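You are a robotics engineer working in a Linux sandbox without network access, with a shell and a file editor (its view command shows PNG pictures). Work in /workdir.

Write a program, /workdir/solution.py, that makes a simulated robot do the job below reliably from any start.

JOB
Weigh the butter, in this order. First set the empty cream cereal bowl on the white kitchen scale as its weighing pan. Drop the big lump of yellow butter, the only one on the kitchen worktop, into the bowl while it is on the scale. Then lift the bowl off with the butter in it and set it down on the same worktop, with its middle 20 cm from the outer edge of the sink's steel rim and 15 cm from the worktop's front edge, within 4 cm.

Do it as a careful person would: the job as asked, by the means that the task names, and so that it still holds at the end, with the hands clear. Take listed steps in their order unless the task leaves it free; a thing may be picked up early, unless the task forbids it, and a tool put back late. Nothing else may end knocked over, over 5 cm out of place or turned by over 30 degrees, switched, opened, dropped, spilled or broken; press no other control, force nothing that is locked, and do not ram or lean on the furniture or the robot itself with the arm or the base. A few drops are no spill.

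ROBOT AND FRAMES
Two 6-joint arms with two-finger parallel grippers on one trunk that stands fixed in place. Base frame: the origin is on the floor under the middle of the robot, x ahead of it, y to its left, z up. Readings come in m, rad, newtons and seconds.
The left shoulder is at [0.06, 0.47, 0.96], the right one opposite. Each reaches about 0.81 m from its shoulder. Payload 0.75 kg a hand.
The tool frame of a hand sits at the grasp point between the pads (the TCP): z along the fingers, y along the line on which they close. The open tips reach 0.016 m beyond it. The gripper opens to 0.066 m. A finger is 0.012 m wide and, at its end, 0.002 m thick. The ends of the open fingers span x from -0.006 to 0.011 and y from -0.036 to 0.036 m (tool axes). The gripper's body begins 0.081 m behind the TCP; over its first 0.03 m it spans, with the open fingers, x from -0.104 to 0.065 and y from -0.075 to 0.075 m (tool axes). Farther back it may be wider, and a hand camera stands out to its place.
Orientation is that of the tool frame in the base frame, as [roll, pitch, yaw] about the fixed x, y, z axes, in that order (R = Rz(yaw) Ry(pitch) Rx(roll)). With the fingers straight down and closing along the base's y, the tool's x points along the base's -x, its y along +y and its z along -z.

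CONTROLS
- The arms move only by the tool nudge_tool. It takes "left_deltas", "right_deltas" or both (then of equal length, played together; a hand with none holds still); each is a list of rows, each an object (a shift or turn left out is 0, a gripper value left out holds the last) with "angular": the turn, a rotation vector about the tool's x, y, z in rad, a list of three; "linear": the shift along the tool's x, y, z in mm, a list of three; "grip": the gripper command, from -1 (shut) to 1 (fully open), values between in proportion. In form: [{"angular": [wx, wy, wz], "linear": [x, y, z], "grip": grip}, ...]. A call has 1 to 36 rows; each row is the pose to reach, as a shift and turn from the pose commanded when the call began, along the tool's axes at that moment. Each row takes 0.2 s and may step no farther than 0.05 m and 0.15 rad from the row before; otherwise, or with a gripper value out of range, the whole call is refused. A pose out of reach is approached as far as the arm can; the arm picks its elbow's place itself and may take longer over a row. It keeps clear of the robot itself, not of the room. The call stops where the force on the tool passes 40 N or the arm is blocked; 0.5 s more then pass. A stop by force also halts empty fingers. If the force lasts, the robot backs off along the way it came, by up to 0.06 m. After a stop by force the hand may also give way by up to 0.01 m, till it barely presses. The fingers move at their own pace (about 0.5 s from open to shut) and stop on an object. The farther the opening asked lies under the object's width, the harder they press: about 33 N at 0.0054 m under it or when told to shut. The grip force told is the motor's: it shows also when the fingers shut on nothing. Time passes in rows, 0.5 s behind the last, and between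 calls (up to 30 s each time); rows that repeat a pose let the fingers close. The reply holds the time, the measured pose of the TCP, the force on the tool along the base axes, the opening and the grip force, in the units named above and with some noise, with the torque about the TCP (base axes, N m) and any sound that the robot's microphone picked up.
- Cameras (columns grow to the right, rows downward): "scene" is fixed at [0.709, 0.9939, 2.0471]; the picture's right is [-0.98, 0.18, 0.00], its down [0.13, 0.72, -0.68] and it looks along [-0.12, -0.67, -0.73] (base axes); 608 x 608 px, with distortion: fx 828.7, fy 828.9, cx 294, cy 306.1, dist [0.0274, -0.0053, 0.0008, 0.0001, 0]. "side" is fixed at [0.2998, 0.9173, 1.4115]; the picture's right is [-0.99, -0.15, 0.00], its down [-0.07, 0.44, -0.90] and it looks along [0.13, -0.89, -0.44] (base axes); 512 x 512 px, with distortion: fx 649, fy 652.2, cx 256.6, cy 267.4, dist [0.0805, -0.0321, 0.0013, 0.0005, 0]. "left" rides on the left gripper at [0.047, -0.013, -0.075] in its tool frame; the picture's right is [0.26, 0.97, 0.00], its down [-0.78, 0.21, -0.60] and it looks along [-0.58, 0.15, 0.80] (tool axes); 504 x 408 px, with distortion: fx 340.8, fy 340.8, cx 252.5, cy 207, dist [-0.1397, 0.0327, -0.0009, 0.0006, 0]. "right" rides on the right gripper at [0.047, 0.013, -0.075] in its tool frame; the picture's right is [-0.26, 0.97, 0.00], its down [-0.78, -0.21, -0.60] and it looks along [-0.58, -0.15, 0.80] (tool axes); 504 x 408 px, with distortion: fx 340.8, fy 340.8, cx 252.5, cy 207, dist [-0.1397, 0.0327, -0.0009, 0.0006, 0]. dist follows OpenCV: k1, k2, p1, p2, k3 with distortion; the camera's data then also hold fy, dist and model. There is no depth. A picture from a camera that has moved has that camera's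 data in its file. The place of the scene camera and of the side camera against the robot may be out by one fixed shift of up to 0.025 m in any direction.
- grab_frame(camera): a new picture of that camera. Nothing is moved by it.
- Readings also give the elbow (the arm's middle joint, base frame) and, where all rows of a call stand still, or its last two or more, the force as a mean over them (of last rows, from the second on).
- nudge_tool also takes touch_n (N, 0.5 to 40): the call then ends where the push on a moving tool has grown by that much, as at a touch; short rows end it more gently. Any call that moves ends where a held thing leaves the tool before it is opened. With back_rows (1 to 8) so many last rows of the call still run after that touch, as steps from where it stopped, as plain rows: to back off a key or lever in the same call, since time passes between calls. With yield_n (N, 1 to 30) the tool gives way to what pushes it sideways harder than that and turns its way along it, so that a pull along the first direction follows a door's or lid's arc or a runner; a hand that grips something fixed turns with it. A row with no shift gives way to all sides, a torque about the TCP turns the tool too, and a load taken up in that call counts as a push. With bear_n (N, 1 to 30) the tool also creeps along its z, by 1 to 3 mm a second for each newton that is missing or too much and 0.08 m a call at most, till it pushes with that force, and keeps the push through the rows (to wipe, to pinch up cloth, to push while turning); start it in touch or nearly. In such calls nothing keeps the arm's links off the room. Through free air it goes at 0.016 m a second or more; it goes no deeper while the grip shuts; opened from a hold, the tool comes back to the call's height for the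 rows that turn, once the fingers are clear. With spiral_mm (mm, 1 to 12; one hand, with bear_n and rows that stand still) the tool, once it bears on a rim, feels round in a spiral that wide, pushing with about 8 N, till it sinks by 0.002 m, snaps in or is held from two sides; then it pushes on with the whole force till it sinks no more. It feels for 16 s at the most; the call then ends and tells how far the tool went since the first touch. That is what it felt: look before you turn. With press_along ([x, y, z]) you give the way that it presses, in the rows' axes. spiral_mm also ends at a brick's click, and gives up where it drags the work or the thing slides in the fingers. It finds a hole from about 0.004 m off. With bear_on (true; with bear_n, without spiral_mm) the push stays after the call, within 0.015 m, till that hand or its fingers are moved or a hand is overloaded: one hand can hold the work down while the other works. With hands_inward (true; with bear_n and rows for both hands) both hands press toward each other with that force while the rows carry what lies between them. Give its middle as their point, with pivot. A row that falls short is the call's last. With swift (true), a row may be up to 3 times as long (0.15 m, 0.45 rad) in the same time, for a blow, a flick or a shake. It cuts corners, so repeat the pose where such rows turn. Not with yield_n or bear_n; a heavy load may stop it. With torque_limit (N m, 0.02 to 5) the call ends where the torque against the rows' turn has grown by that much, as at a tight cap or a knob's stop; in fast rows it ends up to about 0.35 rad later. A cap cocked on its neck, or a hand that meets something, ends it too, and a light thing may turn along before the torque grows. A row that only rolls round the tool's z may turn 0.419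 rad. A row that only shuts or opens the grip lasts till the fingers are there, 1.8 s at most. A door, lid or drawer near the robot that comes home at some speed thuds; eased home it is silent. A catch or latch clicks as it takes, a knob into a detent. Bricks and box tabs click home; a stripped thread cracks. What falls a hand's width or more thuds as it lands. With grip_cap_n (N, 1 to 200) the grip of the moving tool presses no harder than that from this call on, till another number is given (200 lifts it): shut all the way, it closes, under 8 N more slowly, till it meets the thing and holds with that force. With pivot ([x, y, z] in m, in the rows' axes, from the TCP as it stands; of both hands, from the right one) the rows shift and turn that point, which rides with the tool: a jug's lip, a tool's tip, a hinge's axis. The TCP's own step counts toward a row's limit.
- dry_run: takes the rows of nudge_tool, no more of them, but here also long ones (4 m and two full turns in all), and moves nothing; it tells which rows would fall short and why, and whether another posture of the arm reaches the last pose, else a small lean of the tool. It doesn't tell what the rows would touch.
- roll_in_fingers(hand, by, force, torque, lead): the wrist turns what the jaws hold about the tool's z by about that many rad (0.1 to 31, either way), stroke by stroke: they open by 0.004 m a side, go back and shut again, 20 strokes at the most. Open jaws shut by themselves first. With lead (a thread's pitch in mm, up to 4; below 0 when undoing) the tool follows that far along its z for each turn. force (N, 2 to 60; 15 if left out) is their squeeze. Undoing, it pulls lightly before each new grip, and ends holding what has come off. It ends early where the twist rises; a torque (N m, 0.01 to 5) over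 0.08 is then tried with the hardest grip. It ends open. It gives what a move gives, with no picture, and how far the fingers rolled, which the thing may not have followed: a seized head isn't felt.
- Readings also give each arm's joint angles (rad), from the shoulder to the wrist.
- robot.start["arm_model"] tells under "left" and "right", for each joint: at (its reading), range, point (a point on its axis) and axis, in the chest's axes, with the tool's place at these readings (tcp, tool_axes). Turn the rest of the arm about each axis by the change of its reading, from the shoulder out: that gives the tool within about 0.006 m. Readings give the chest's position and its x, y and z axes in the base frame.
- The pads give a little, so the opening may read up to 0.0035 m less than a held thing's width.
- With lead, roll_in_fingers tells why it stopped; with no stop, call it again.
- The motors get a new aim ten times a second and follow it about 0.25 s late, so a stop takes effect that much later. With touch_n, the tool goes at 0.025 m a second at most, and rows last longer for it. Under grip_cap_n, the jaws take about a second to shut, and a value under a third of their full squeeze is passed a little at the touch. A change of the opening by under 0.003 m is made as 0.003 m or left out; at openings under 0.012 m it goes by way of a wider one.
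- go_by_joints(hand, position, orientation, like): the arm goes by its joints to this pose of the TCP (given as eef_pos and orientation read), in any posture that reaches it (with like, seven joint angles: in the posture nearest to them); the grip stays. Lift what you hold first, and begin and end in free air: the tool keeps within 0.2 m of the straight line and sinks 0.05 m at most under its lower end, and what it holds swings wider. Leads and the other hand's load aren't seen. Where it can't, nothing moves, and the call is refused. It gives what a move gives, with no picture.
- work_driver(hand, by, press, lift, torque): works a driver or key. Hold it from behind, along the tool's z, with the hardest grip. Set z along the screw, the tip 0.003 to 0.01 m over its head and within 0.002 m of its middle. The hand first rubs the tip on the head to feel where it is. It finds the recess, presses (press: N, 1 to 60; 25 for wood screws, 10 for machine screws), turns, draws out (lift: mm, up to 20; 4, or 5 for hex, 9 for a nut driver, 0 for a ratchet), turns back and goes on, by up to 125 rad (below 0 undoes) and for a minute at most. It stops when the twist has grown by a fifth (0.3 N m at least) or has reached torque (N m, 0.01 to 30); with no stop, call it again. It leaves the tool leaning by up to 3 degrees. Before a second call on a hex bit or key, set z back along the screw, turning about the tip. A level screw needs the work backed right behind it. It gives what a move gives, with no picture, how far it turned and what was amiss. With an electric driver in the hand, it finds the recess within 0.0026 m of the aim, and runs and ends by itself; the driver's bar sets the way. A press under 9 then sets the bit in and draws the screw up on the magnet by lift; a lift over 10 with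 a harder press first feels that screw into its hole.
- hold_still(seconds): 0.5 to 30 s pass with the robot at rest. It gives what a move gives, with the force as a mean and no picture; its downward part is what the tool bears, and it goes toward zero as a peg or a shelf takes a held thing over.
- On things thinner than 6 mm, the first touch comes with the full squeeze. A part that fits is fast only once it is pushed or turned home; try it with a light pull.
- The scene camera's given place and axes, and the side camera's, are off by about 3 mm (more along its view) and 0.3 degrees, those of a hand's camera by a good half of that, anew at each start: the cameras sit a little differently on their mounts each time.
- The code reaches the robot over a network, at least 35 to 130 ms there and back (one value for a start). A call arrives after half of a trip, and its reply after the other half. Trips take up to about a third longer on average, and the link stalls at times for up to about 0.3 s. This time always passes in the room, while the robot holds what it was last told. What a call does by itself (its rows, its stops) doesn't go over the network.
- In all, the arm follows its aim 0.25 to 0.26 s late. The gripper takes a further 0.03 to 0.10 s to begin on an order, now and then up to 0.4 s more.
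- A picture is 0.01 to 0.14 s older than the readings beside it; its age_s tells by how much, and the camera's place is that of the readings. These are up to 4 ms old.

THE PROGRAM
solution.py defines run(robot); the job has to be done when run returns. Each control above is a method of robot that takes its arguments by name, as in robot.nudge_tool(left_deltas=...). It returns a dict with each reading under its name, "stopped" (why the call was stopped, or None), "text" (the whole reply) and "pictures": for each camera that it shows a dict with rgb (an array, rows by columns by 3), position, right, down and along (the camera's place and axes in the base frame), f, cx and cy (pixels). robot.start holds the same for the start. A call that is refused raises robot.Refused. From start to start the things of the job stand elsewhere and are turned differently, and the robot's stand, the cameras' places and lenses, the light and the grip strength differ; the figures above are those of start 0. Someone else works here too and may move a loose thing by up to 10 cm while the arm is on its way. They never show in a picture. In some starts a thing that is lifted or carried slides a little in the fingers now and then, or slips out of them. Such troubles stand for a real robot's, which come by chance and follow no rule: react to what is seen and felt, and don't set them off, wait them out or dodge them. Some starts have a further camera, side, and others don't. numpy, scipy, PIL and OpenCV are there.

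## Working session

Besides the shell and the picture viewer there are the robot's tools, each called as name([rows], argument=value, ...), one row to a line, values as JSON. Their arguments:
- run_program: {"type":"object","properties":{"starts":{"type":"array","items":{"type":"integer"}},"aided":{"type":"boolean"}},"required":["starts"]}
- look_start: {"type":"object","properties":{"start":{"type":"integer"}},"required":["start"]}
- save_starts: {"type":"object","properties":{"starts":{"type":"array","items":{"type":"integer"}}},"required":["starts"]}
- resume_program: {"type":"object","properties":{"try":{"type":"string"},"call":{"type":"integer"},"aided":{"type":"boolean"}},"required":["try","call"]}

Start 0 reads:
time: 0.0
left_eef_pos: [0.2808, 0.2165, 1.1896]
left_orientation: [3.132, -0.007, 3.14]
left_wrist_force: [0.0, -0.1, 1.3]
left_ft_torque: [0.03, 0.06, 0.0]
left_opening: 0.0659
left_grasp_force: 0.1
left_joint angles: [0.855, 0.031, 0.0, 1.086, 0.0, 2.035, 0.852]
left_elbow: [0.1051, 0.418, 1.2581]
right_eef_pos: [0.3003, -0.4698, 1.1584]
right_orientation: [3.14, -0.005, -3.14]
right_wrist_force: [0.3, -0.4, 0.8]
right_ft_torque: [0.02, 0.02, -0.02]
right_opening: 0.0659
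right_grasp_force: 0.0
right_joint angles: [0.0, -0.337, 0.0, 1.585, 0.002, 1.901, -0.002]
right_elbow: [0.017, -0.4699, 1.263]
chest position: [0.0001, -0.0, 0.9599]
chest axes: [[1.0, 0.0, 0.0], [0.0, 1.0, 0.0], [0.0, 0.0, 1.0]]
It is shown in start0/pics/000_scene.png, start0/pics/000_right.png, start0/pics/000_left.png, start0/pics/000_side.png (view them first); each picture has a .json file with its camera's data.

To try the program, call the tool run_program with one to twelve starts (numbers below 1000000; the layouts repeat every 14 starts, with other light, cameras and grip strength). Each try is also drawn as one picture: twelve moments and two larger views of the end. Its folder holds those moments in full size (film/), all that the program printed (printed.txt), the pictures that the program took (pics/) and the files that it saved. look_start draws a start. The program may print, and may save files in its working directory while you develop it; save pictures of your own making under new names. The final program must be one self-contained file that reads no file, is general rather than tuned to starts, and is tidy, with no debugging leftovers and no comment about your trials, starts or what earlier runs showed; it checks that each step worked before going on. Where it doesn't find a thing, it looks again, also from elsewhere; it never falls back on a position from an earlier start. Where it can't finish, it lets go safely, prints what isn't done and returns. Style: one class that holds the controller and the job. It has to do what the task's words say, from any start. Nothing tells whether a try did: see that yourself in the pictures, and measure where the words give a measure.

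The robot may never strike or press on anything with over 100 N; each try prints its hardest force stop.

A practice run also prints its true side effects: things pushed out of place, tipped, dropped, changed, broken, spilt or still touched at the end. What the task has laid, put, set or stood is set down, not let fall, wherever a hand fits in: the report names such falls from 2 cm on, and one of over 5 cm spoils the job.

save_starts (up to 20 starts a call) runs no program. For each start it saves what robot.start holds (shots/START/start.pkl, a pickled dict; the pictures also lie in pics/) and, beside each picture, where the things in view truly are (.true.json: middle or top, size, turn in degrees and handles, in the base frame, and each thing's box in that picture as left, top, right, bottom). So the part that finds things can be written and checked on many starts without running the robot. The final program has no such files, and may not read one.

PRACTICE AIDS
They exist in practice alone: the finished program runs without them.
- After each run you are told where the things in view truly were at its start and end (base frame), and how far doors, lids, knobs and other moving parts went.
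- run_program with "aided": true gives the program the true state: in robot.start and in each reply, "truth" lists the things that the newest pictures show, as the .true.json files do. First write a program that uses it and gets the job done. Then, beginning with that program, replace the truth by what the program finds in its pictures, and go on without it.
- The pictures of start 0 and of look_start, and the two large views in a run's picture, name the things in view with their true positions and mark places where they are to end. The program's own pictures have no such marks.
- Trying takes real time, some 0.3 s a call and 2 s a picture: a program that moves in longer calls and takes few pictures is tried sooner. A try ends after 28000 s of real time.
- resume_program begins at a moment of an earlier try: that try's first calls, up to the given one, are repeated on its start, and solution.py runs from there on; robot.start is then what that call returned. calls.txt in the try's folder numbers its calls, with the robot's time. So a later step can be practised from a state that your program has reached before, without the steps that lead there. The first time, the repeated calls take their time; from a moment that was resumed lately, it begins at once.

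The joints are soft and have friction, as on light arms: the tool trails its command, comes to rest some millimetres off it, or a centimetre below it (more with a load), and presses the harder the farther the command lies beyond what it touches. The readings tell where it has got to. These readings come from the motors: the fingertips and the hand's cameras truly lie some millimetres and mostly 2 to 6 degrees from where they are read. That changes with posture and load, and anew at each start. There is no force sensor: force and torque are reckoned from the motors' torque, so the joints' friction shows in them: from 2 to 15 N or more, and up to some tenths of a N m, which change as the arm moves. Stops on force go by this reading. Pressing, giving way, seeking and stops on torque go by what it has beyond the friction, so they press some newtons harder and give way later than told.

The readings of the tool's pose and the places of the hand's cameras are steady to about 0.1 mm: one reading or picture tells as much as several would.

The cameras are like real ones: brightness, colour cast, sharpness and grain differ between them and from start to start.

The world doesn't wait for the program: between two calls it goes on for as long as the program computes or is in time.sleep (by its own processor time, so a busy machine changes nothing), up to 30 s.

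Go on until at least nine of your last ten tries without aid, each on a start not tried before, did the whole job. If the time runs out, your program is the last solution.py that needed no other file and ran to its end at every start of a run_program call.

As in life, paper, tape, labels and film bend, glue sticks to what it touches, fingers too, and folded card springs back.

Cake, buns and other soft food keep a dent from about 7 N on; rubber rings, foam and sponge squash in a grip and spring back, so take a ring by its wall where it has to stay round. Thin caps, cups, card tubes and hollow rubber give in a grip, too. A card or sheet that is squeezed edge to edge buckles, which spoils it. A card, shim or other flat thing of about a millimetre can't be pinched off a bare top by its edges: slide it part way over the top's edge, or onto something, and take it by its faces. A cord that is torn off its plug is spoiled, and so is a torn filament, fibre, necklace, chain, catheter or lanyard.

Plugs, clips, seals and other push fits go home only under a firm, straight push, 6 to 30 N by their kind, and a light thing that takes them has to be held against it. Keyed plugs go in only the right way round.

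```bash
cd /workdir; ls -laR . | head -50; cat start0/pics/*.json; nproc; free -g; python3 -c "import cv2, scipy, numpy; print(cv2.__version__, scipy.__version__, numpy.__version__)"; pip list 2>/dev/null
```

```text
.:
total 16
drwxr-xr-x  4 agent agent 4096 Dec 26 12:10 .
drwxr-xr-x 22 root  root  4096 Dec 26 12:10 ..
drwxr-xr-x  2 agent agent 4096 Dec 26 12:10 pics
drwxr-xr-x  3 agent agent 4096 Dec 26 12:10 start0

./pics:
total 8
drwxr-xr-x 2 agent agent 4096 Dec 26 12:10 .
drwxr-xr-x 4 agent agent 4096 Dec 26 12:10 ..

./start0:
total 12
drwxr-xr-x 3 agent agent 4096 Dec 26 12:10 .
drwxr-xr-x 4 agent agent 4096 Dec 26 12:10 ..
drwxr-xr-x 2 agent agent 4096 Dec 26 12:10 pics

./start0/pics:
total 1492
drwxr-xr-x 2 agent agent   4096 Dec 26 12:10 .
drwxr-xr-x 3 agent agent   4096 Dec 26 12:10 ..
-rw-r--r-- 1 agent agent    276 Jan  1  1970 000_left.json
-rw-r--r-- 1 agent agent 284251 Jan  1  1970 000_left.png
-rw-r--r-- 1 agent agent    276 Jan  1  1970 000_right.json
-rw-r--r-- 1 agent agent 320158 Jan  1  1970 000_right.png
-rw-r--r-- 1 agent agent    274 Jan  1  1970 000_scene.json
-rw-r--r-- 1 agent agent 492135 Jan  1  1970 000_scene.png
-rw-r--r-- 1 agent agent    276 Jan  1  1970 000_side.json
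-rw-r--r-- 1 agent agent 396600 Jan  1  1970 000_side.png
{"position": [0.2351, 0.2039, 1.2661], "right": [-0.2548, 0.967, 0.0096], "down": [0.7795, 0.1996, 0.5938], "along": [0.5722, 0.1589, -0.8045], "f": 340.8, "cx": 252.5, "cy": 207.0, "fy": 340.8, "dist": [-0.1397, 0.0327, -0.0009, 0.0006, 0], "model": "radial", "age_s": 0.089}{"position": [0.2539, -0.4574, 1.2328], "right": [0.2548, 0.967, -0.0004], "down": [0.7795, -0.205, 0.5918], "along": [0.5723, -0.151, -0.806], "f": 340.8, "cx": 252.5, "cy": 207.0, "fy": 340.8, "dist": [-0.1397, 0.0327, -0.0009, 0.0006, 0], "model": "radial", "age_s": 0.084}{"position": [0.709, 0.9939, 2.0471], "right": [-0.9846, 0.1751, 0.0], "down": [0.1277, 0.718, -0.6842], "along": [-0.1198, -0.6736, -0.7293], "f": 828.7, "cx": 294.0, "cy": 306.1, "fy": 828.9, "dist": [0.0274, -0.0053, 0.0008, 0.0001, 0], "model": "radial", "age_s": 0.069}{"position": [0.2998, 0.9173, 1.4115], "right": [-0.989, -0.1478, 0.0], "down": [-0.0652, 0.4367, -0.8973], "along": [0.1326, -0.8874, -0.4415], "f": 649.0, "cx": 256.6, "cy": 267.4, "fy": 652.2, "dist": [0.0805, -0.0321, 0.0013, 0.0005, 0], "model": "radial", "age_s": 0.079}2
               total        used        free      shared  buff/cache   available
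Mem:               3           0           3           0           0           3
Swap:              0           0           0
4.12.0 1.16.1 2.3.5
```

View /workdir/start0/pics/000_scene.png

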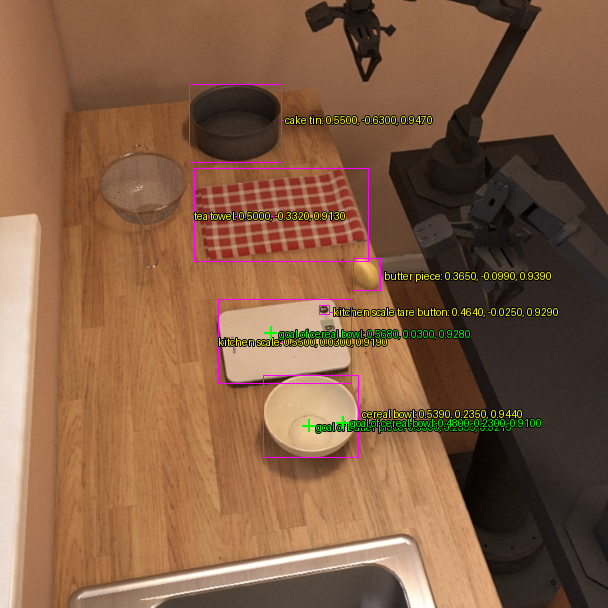

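View /workdir/start0/pics/000_side.png

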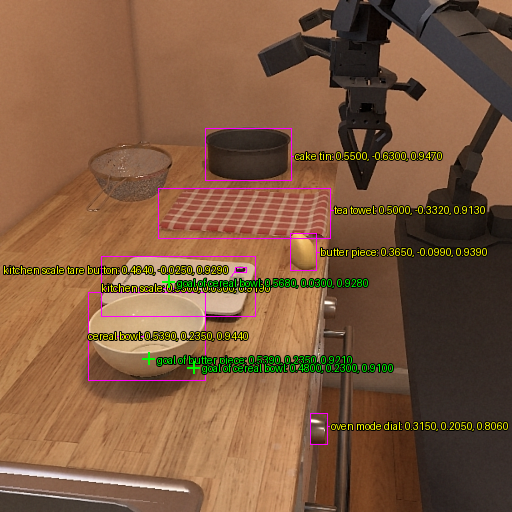

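View /workdir/start0/pics/000_left.png

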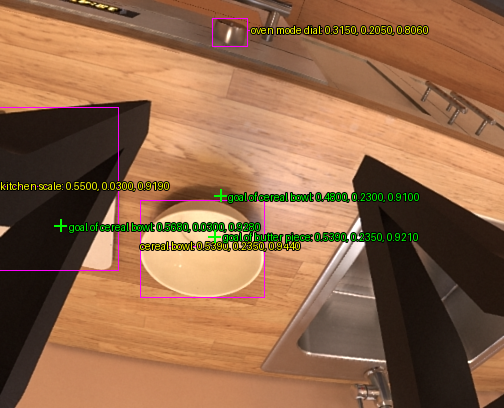

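View /workdir/start0/pics/000_right.png

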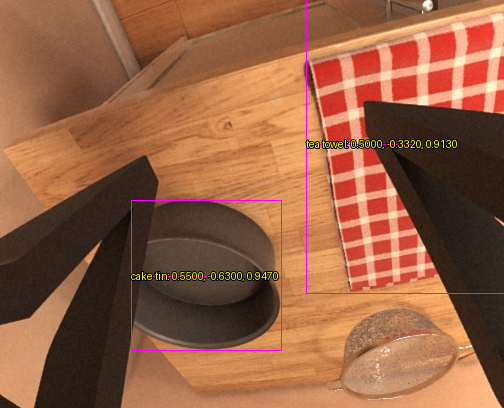

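save_starts(starts=[0,1,2,3,4,5,6,7,8,9,10,11,12,13,14,15,16,17,18,19])

```text
shots/0: start.pkl, pics/000_scene.true.json, pics/000_right.true.json, pics/000_left.true.json, pics/000_side.true.json
shots/1: start.pkl, pics/000_scene.true.json, pics/000_right.true.json, pics/000_left.true.json, pics/000_side.true.json
shots/2: start.pkl, pics/000_scene.true.json, pics/000_right.true.json, pics/000_left.true.json, pics/000_side.true.json
shots/3: start.pkl, pics/000_scene.true.json, pics/000_right.true.json, pics/000_left.true.json, pics/000_side.true.json
shots/4: start.pkl, pics/000_scene.true.json, pics/000_right.true.json, pics/000_left.true.json, pics/000_side.true.json
shots/5: start.pkl, pics/000_scene.true.json, pics/000_right.true.json, pics/000_left.true.json, pics/000_side.true.json
shots/6: start.pkl, pics/000_scene.true.json, pics/000_right.true.json, pics/000_left.true.json, pics/000_side.true.json
shots/7: start.pkl, pics/000_scene.true.json, pics/000_right.true.json, pics/000_left.true.json, pics/000_side.true.json
shots/8: start.pkl, pics/000_scene.true.json, pics/000_right.true.json, pics/000_left.true.json, pics/000_side.true.json
shots/9: start.pkl, pics/000_scene.true.json, pics/000_right.true.json, pics/000_left.true.json, pics/000_side.true.json
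shots/10: start.pkl, pics/000_scene.true.json, pics/000_right.true.json, pics/000_left.true.json, pics/000_side.true.json
shots/11: start.pkl, pics/000_scene.true.json, pics/000_right.true.json, pics/000_left.true.json, pics/000_side.true.json
shots/12: start.pkl, pics/000_scene.true.json, pics/000_right.true.json, pics/000_left.true.json, pics/000_side.true.json
shots/13: start.pkl, pics/000_scene.true.json, pics/000_right.true.json, pics/000_left.true.json, pics/000_side.true.json
shots/14: start.pkl, pics/000_scene.true.json, pics/000_right.true.json, pics/000_left.true.json, pics/000_side.true.json
shots/15: start.pkl, pics/000_scene.true.json, pics/000_right.true.json, pics/000_left.true.json, pics/000_side.true.json
shots/16: start.pkl, pics/000_scene.true.json, pics/000_right.true.json, pics/000_left.true.json, pics/000_side.true.json
shots/17: start.pkl, pics/000_scene.true.json, pics/000_right.true.json, pics/000_left.true.json, pics/000_side.true.json
shots/18: start.pkl, pics/000_scene.true.json, pics/000_right.true.json, pics/000_left.true.json, pics/000_side.true.json
shots/19: start.pkl, pics/000_scene.true.json, pics/000_right.true.json, pics/000_left.true.json, pics/000_side.true.json
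```

```bash
cd /workdir; ls shots/0 shots/0/pics shots/1/pics; cat shots/0/pics/000_scene.true.json; echo; python3 -c "
import pickle
d=pickle.load(open('shots/0/start.pkl','rb'))
for k,v in d.items():
    if k=='pictures':
        for c,p in v.items(): print(c,{a:(b if a!='rgb' else b.shape) for a,b in p.items()})
    else: print(k,':',v)
"
```

```text
shots/0:
pics
start.pkl

shots/0/pics:
000_left.json
000_left.png
000_left.true.json
000_right.json
000_right.png
000_right.true.json
000_scene.json
000_scene.png
000_scene.true.json
000_side.json
000_side.png
000_side.true.json

shots/1/pics:
000_left.json
000_left.png
000_left.true.json
000_right.json
000_right.png
000_right.true.json
000_scene.json
000_scene.png
000_scene.true.json
000_side.json
000_side.png
000_side.true.json
{"time_s": 0.0, "things": [{"name": "cereal bowl", "centre": [0.539, 0.235, 0.944], "size": [0.15, 0.148, 0.068], "yaw": 163.0, "tilt": 0, "foot_top_z": [0.91, 0.978], "box": [263, 375, 358, 457]}, {"name": "kitchen scale pan", "top": [0.568, 0.03, 0.928], "size": [0.146, 0.14], "yaw": -90.0}, {"name": "butter piece", "centre": [0.365, -0.099, 0.939], "size": [0.037, 0.055, 0.058], "yaw": -145.0, "tilt": 0, "foot_top_z": [0.91, 0.968], "box": [353, 258, 380, 290]}, {"name": "right kitchen unit worktop", "top": [0.638, -0.197, 0.91], "size": [1.197, 0.596], "yaw": -90.0}, {"name": "tea towel", "centre": [0.5, -0.332, 0.913], "corners": [[0.334, -0.214, 0.911], [0.336, -0.442, 0.912], [0.667, -0.446, 0.911], [0.662, -0.215, 0.911]], "top_z": 0.926, "own_corners": [[0.667, -0.446, 0.911], [0.665, -0.441, 0.913], [0.658, -0.442, 0.914], [0.654, -0.442, 0.916]], "lies_open": 0.26, "box": [194, 168, 368, 261]}, {"name": "cake tin", "centre": [0.55, -0.63, 0.947], "size": [0.21, 0.207, 0.075], "yaw":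 90.0, "tilt": 0, "foot_top_z": [0.91, 0.985], "box": [189, 84, 281, 162]}, {"name": "oven mode dial", "centre": [0.315, 0.205, 0.806], "handles": [[0.312, 0.205, 0.806]], "moves": "turns", "axis": [1.0, 0.0, 0.0], "pivot": [0.326, 0.205, 0.806], "now": 0.0, "shut_open": [0.0, 270.0]}, {"name": "kitchen scale tare button", "centre": [0.464, -0.025, 0.929], "handles": [[0.464, -0.025, 0.931]], "moves": "slides", "axis": [0.0, 0.0, -1.0], "now": -0.0, "shut_open": [0.0, 0.002], "box": [319, 305, 329, 314]}, {"name": "kitchen scale", "centre": [0.55, 0.03, 0.919], "size": [0.17, 0.22, 0.018], "yaw": -90.0, "tilt": 0, "foot_top_z": [0.91, 0.928], "box": [218, 299, 351, 383]}]}
stopped : None
text : time: 0.0
left_eef_pos: [0.2808, 0.2165, 1.1896]
left_orientation: [3.132, -0.007, 3.14]
left_wrist_force: [0.0, -0.1, 1.3]
left_ft_torque: [0.03, 0.06, 0.0]
left_opening: 0.0659
left_grasp_force: 0.1
left_joint angles: [0.855, 0.031, 0.0, 1.086, 0.0, 2.035, 0.852]
left_elbow: [0.1051, 0.418, 1.2581]
right_eef_pos: [0.3003, -0.4698, 1.1584]
right_orientation: [3.14, -0.005, -3.14]
right_wrist_force: [0.3, -0.4, 0.8]
right_ft_torque: [0.02, 0.02, -0.02]
right_opening: 0.0659
right_grasp_force: 0.0
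right_joint angles: [0.0, -0.337, 0.0, 1.585, 0.002, 1.901, -0.002]
right_elbow: [0.017, -0.4699, 1.263]
chest position: [0.0001, -0.0, 0.9599]
chest axes: [[1.0, 0.0, 0.0], [0.0, 1.0, 0.0], [0.0, 0.0, 1.0]]
time : 0.0
left_eef_pos : [0.2808, 0.2165, 1.1896]
left_orientation : [3.132, -0.007, 3.14]
left_wrist_force : [0.0, -0.1, 1.3]
left_ft_torque : [0.03, 0.06, 0.0]
left_opening : 0.0659
left_grasp_force : 0.1
left_joint angles : [0.855, 0.031, 0.0, 1.086, 0.0, 2.035, 0.852]
left_elbow : [0.1051, 0.418, 1.2581]
right_eef_pos : [0.3003, -0.4698, 1.1584]
right_orientation : [3.14, -0.005, -3.14]
right_wrist_force : [0.3, -0.4, 0.8]
right_ft_torque : [0.02, 0.02, -0.02]
right_opening : 0.0659
right_grasp_force : 0.0
right_joint angles : [0.0, -0.337, 0.0, 1.585, 0.002, 1.901, -0.002]
right_elbow : [0.017, -0.4699, 1.263]
chest position : [0.0001, -0.0, 0.9599]
chest axes : [[1.0, 0.0, 0.0], [0.0, 1.0, 0.0], [0.0, 0.0, 1.0]]
scene {'position': array([0.709 , 0.9939, 2.0471]), 'right': array([-0.9846,  0.1751,  0.    ]), 'down': array([ 0.1277,  0.718 , -0.6842]), 'along': array([-0.1198, -0.6736, -0.7293]), 'f': 828.7, 'cx': 294.0, 'cy': 306.1, 'fy': 828.9, 'dist': array([ 0.0274, -0.0053,  0.0008,  0.0001,  0.    ]), 'model': 'radial', 'age_s': 0.069, 'rgb': (608, 608, 3)}
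right {'position': array([ 0.2539, -0.4574,  1.2328]), 'right': array([ 2.548e-01,  9.670e-01, -4.000e-04]), 'down': array([ 0.7795, -0.205 ,  0.5918]), 'along': array([ 0.5723, -0.151 , -0.806 ]), 'f': 340.8, 'cx': 252.5, 'cy': 207.0, 'fy': 340.8, 'dist': array([-0.1397,  0.0327, -0.0009,  0.0006,  0.    ]), 'model': 'radial', 'age_s': 0.084, 'rgb': (408, 504, 3)}
left {'position': array([0.2351, 0.2039, 1.2661]), 'right': array([-0.2548,  0.967 ,  0.0096]), 'down': array([0.7795, 0.1996, 0.5938]), 'along': array([ 0.5722,  0.1589, -0.8045]), 'f': 340.8, 'cx': 252.5, 'cy': 207.0, 'fy': 340.8, 'dist': array([-0.1397,  0.0327, -0.0009,  0.0006,  0.    ]), 'model': 'radial', 'age_s': 0.089, 'rgb': (408, 504, 3)}
side {'position': array([0.2998, 0.9173, 1.4115]), 'right': array([-0.989 , -0.1478,  0.    ]), 'down': array([-0.0652,  0.4367, -0.8973]), 'along': array([ 0.1326, -0.8874, -0.4415]), 'f': 649.0, 'cx': 256.6, 'cy': 267.4, 'fy': 652.2, 'dist': array([ 0.0805, -0.0321,  0.0013,  0.0005,  0.    ]), 'model': 'radial', 'age_s': 0.079, 'rgb': (512, 512, 3)}
arm_model : {'left': {'at': [0.85486, 0.03089, 0.0, 1.08629, -0.0007, 2.03575, 0.85242], 'range': [[-3.05433, 3.05433], [-1.81514, 1.22173], [0.0, 0.0], [0.03491, 3.10669], [-3.05433, 3.05433], [-1.8326, 2.19911], [-3.05433, 3.05433]], 'point': [[0.06, 0.47, -0.048], [0.06, 0.47, 0.0], [0.06, 0.47, 0.0], [0.1051, 0.4181, 0.298], [0.2231, 0.2825, 0.3857], [0.2821, 0.2147, 0.4295], [0.2814, 0.2156, 0.3247]], 'axis': [[0.0, 0.0, -1.0], [0.7545, 0.6563, 0.0], [0.0, 0.0, 0.0], [0.7545, 0.6563, 0.0], [-0.59, 0.6782, -0.4382], [0.7543, 0.6566, 0.0006], [0.007, -0.009, 0.9999]], 'slides': [False, False, False, False, False, False, False], 'tcp': [0.2808, 0.2165, 0.2297], 'tool_axes': [[-1.0, 0.0012, 0.0062], [0.0013, 1.0, 0.009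], [-0.0062, 0.009, -0.9999]]}, 'right': {'at': [-0.00087, -0.33685, 0.0, 1.58389, 0.00157, 1.90119, -0.00244], 'range': [[-3.05433, 3.05433], [-1.81514, 1.22173], [0.0, 0.0], [0.03491, 3.10669], [-3.05433, 3.05433], [-1.8326, 2.19911], [-3.05433, 3.05433]], 'point': [[0.06, -0.47, -0.0481], [0.06, -0.47, 0.0], [0.06, -0.47, 0.0], [0.0171, -0.47, 0.3028], [0.2067, -0.4701, 0.3664], [0.3015, -0.4702, 0.3982], [0.3008, -0.47, 0.2935]], 'axis': [[0.0, 0.0, 1.0], [0.0008, 1.0, 0.0], [0.0, 0.0, 0.0], [0.0008, 1.0, 0.0], [0.9481, -0.0008, 0.318], [0.0003, 1.0, 0.0015], [-0.0068, 0.0015, -1.0]], 'slides': [False, False, False, False, False, False, False], 'tcp': [0.3002, -0.4699, 0.1985], 'tool_axes': [[-1.0, -0.0014, 0.006], [-0.0014, 1.0, 0.0015], [-0.006, 0.0015, -1.0]]}}
```

```bash
cd /workdir; mkdir -p v; cat > mont.py <<'E'
import pickle,cv2,numpy as np,sys
def mont(ims,cols,size,out):
    ims=[cv2.resize(i,size,interpolation=cv2.INTER_AREA) for i in ims]
    while len(ims)%cols: ims.append(np.zeros_like(ims[0]))
    cv2.imwrite(out,np.vstack([np.hstack(ims[i:i+cols]) for i in range(0,len(ims),cols)]))
if __name__=='__main__':
  for cam in ['scene','side','left','right']:
    ims=[]
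    for s in range(20):
        d=pickle.load(open(f'shots/{s}/start.pkl','rb'))
        if cam in d['pictures']:
            im=d['pictures'][cam]['rgb'][:,:,::-1].copy()
            cv2.putText(im,str(s),(10,40),0,1.2,(0,255,0),2)
            ims.append(im)
    if cam=='scene':
        mont(ims[:9],3,(600,600),'v/scene_a.png'); mont(ims[9:18],3,(600,600),'v/scene_b.png')
    else: mont(ims[:16],4,(480,400),f'v/{cam}.png')
E
python3 mont.py
```

```text
(no output)
```

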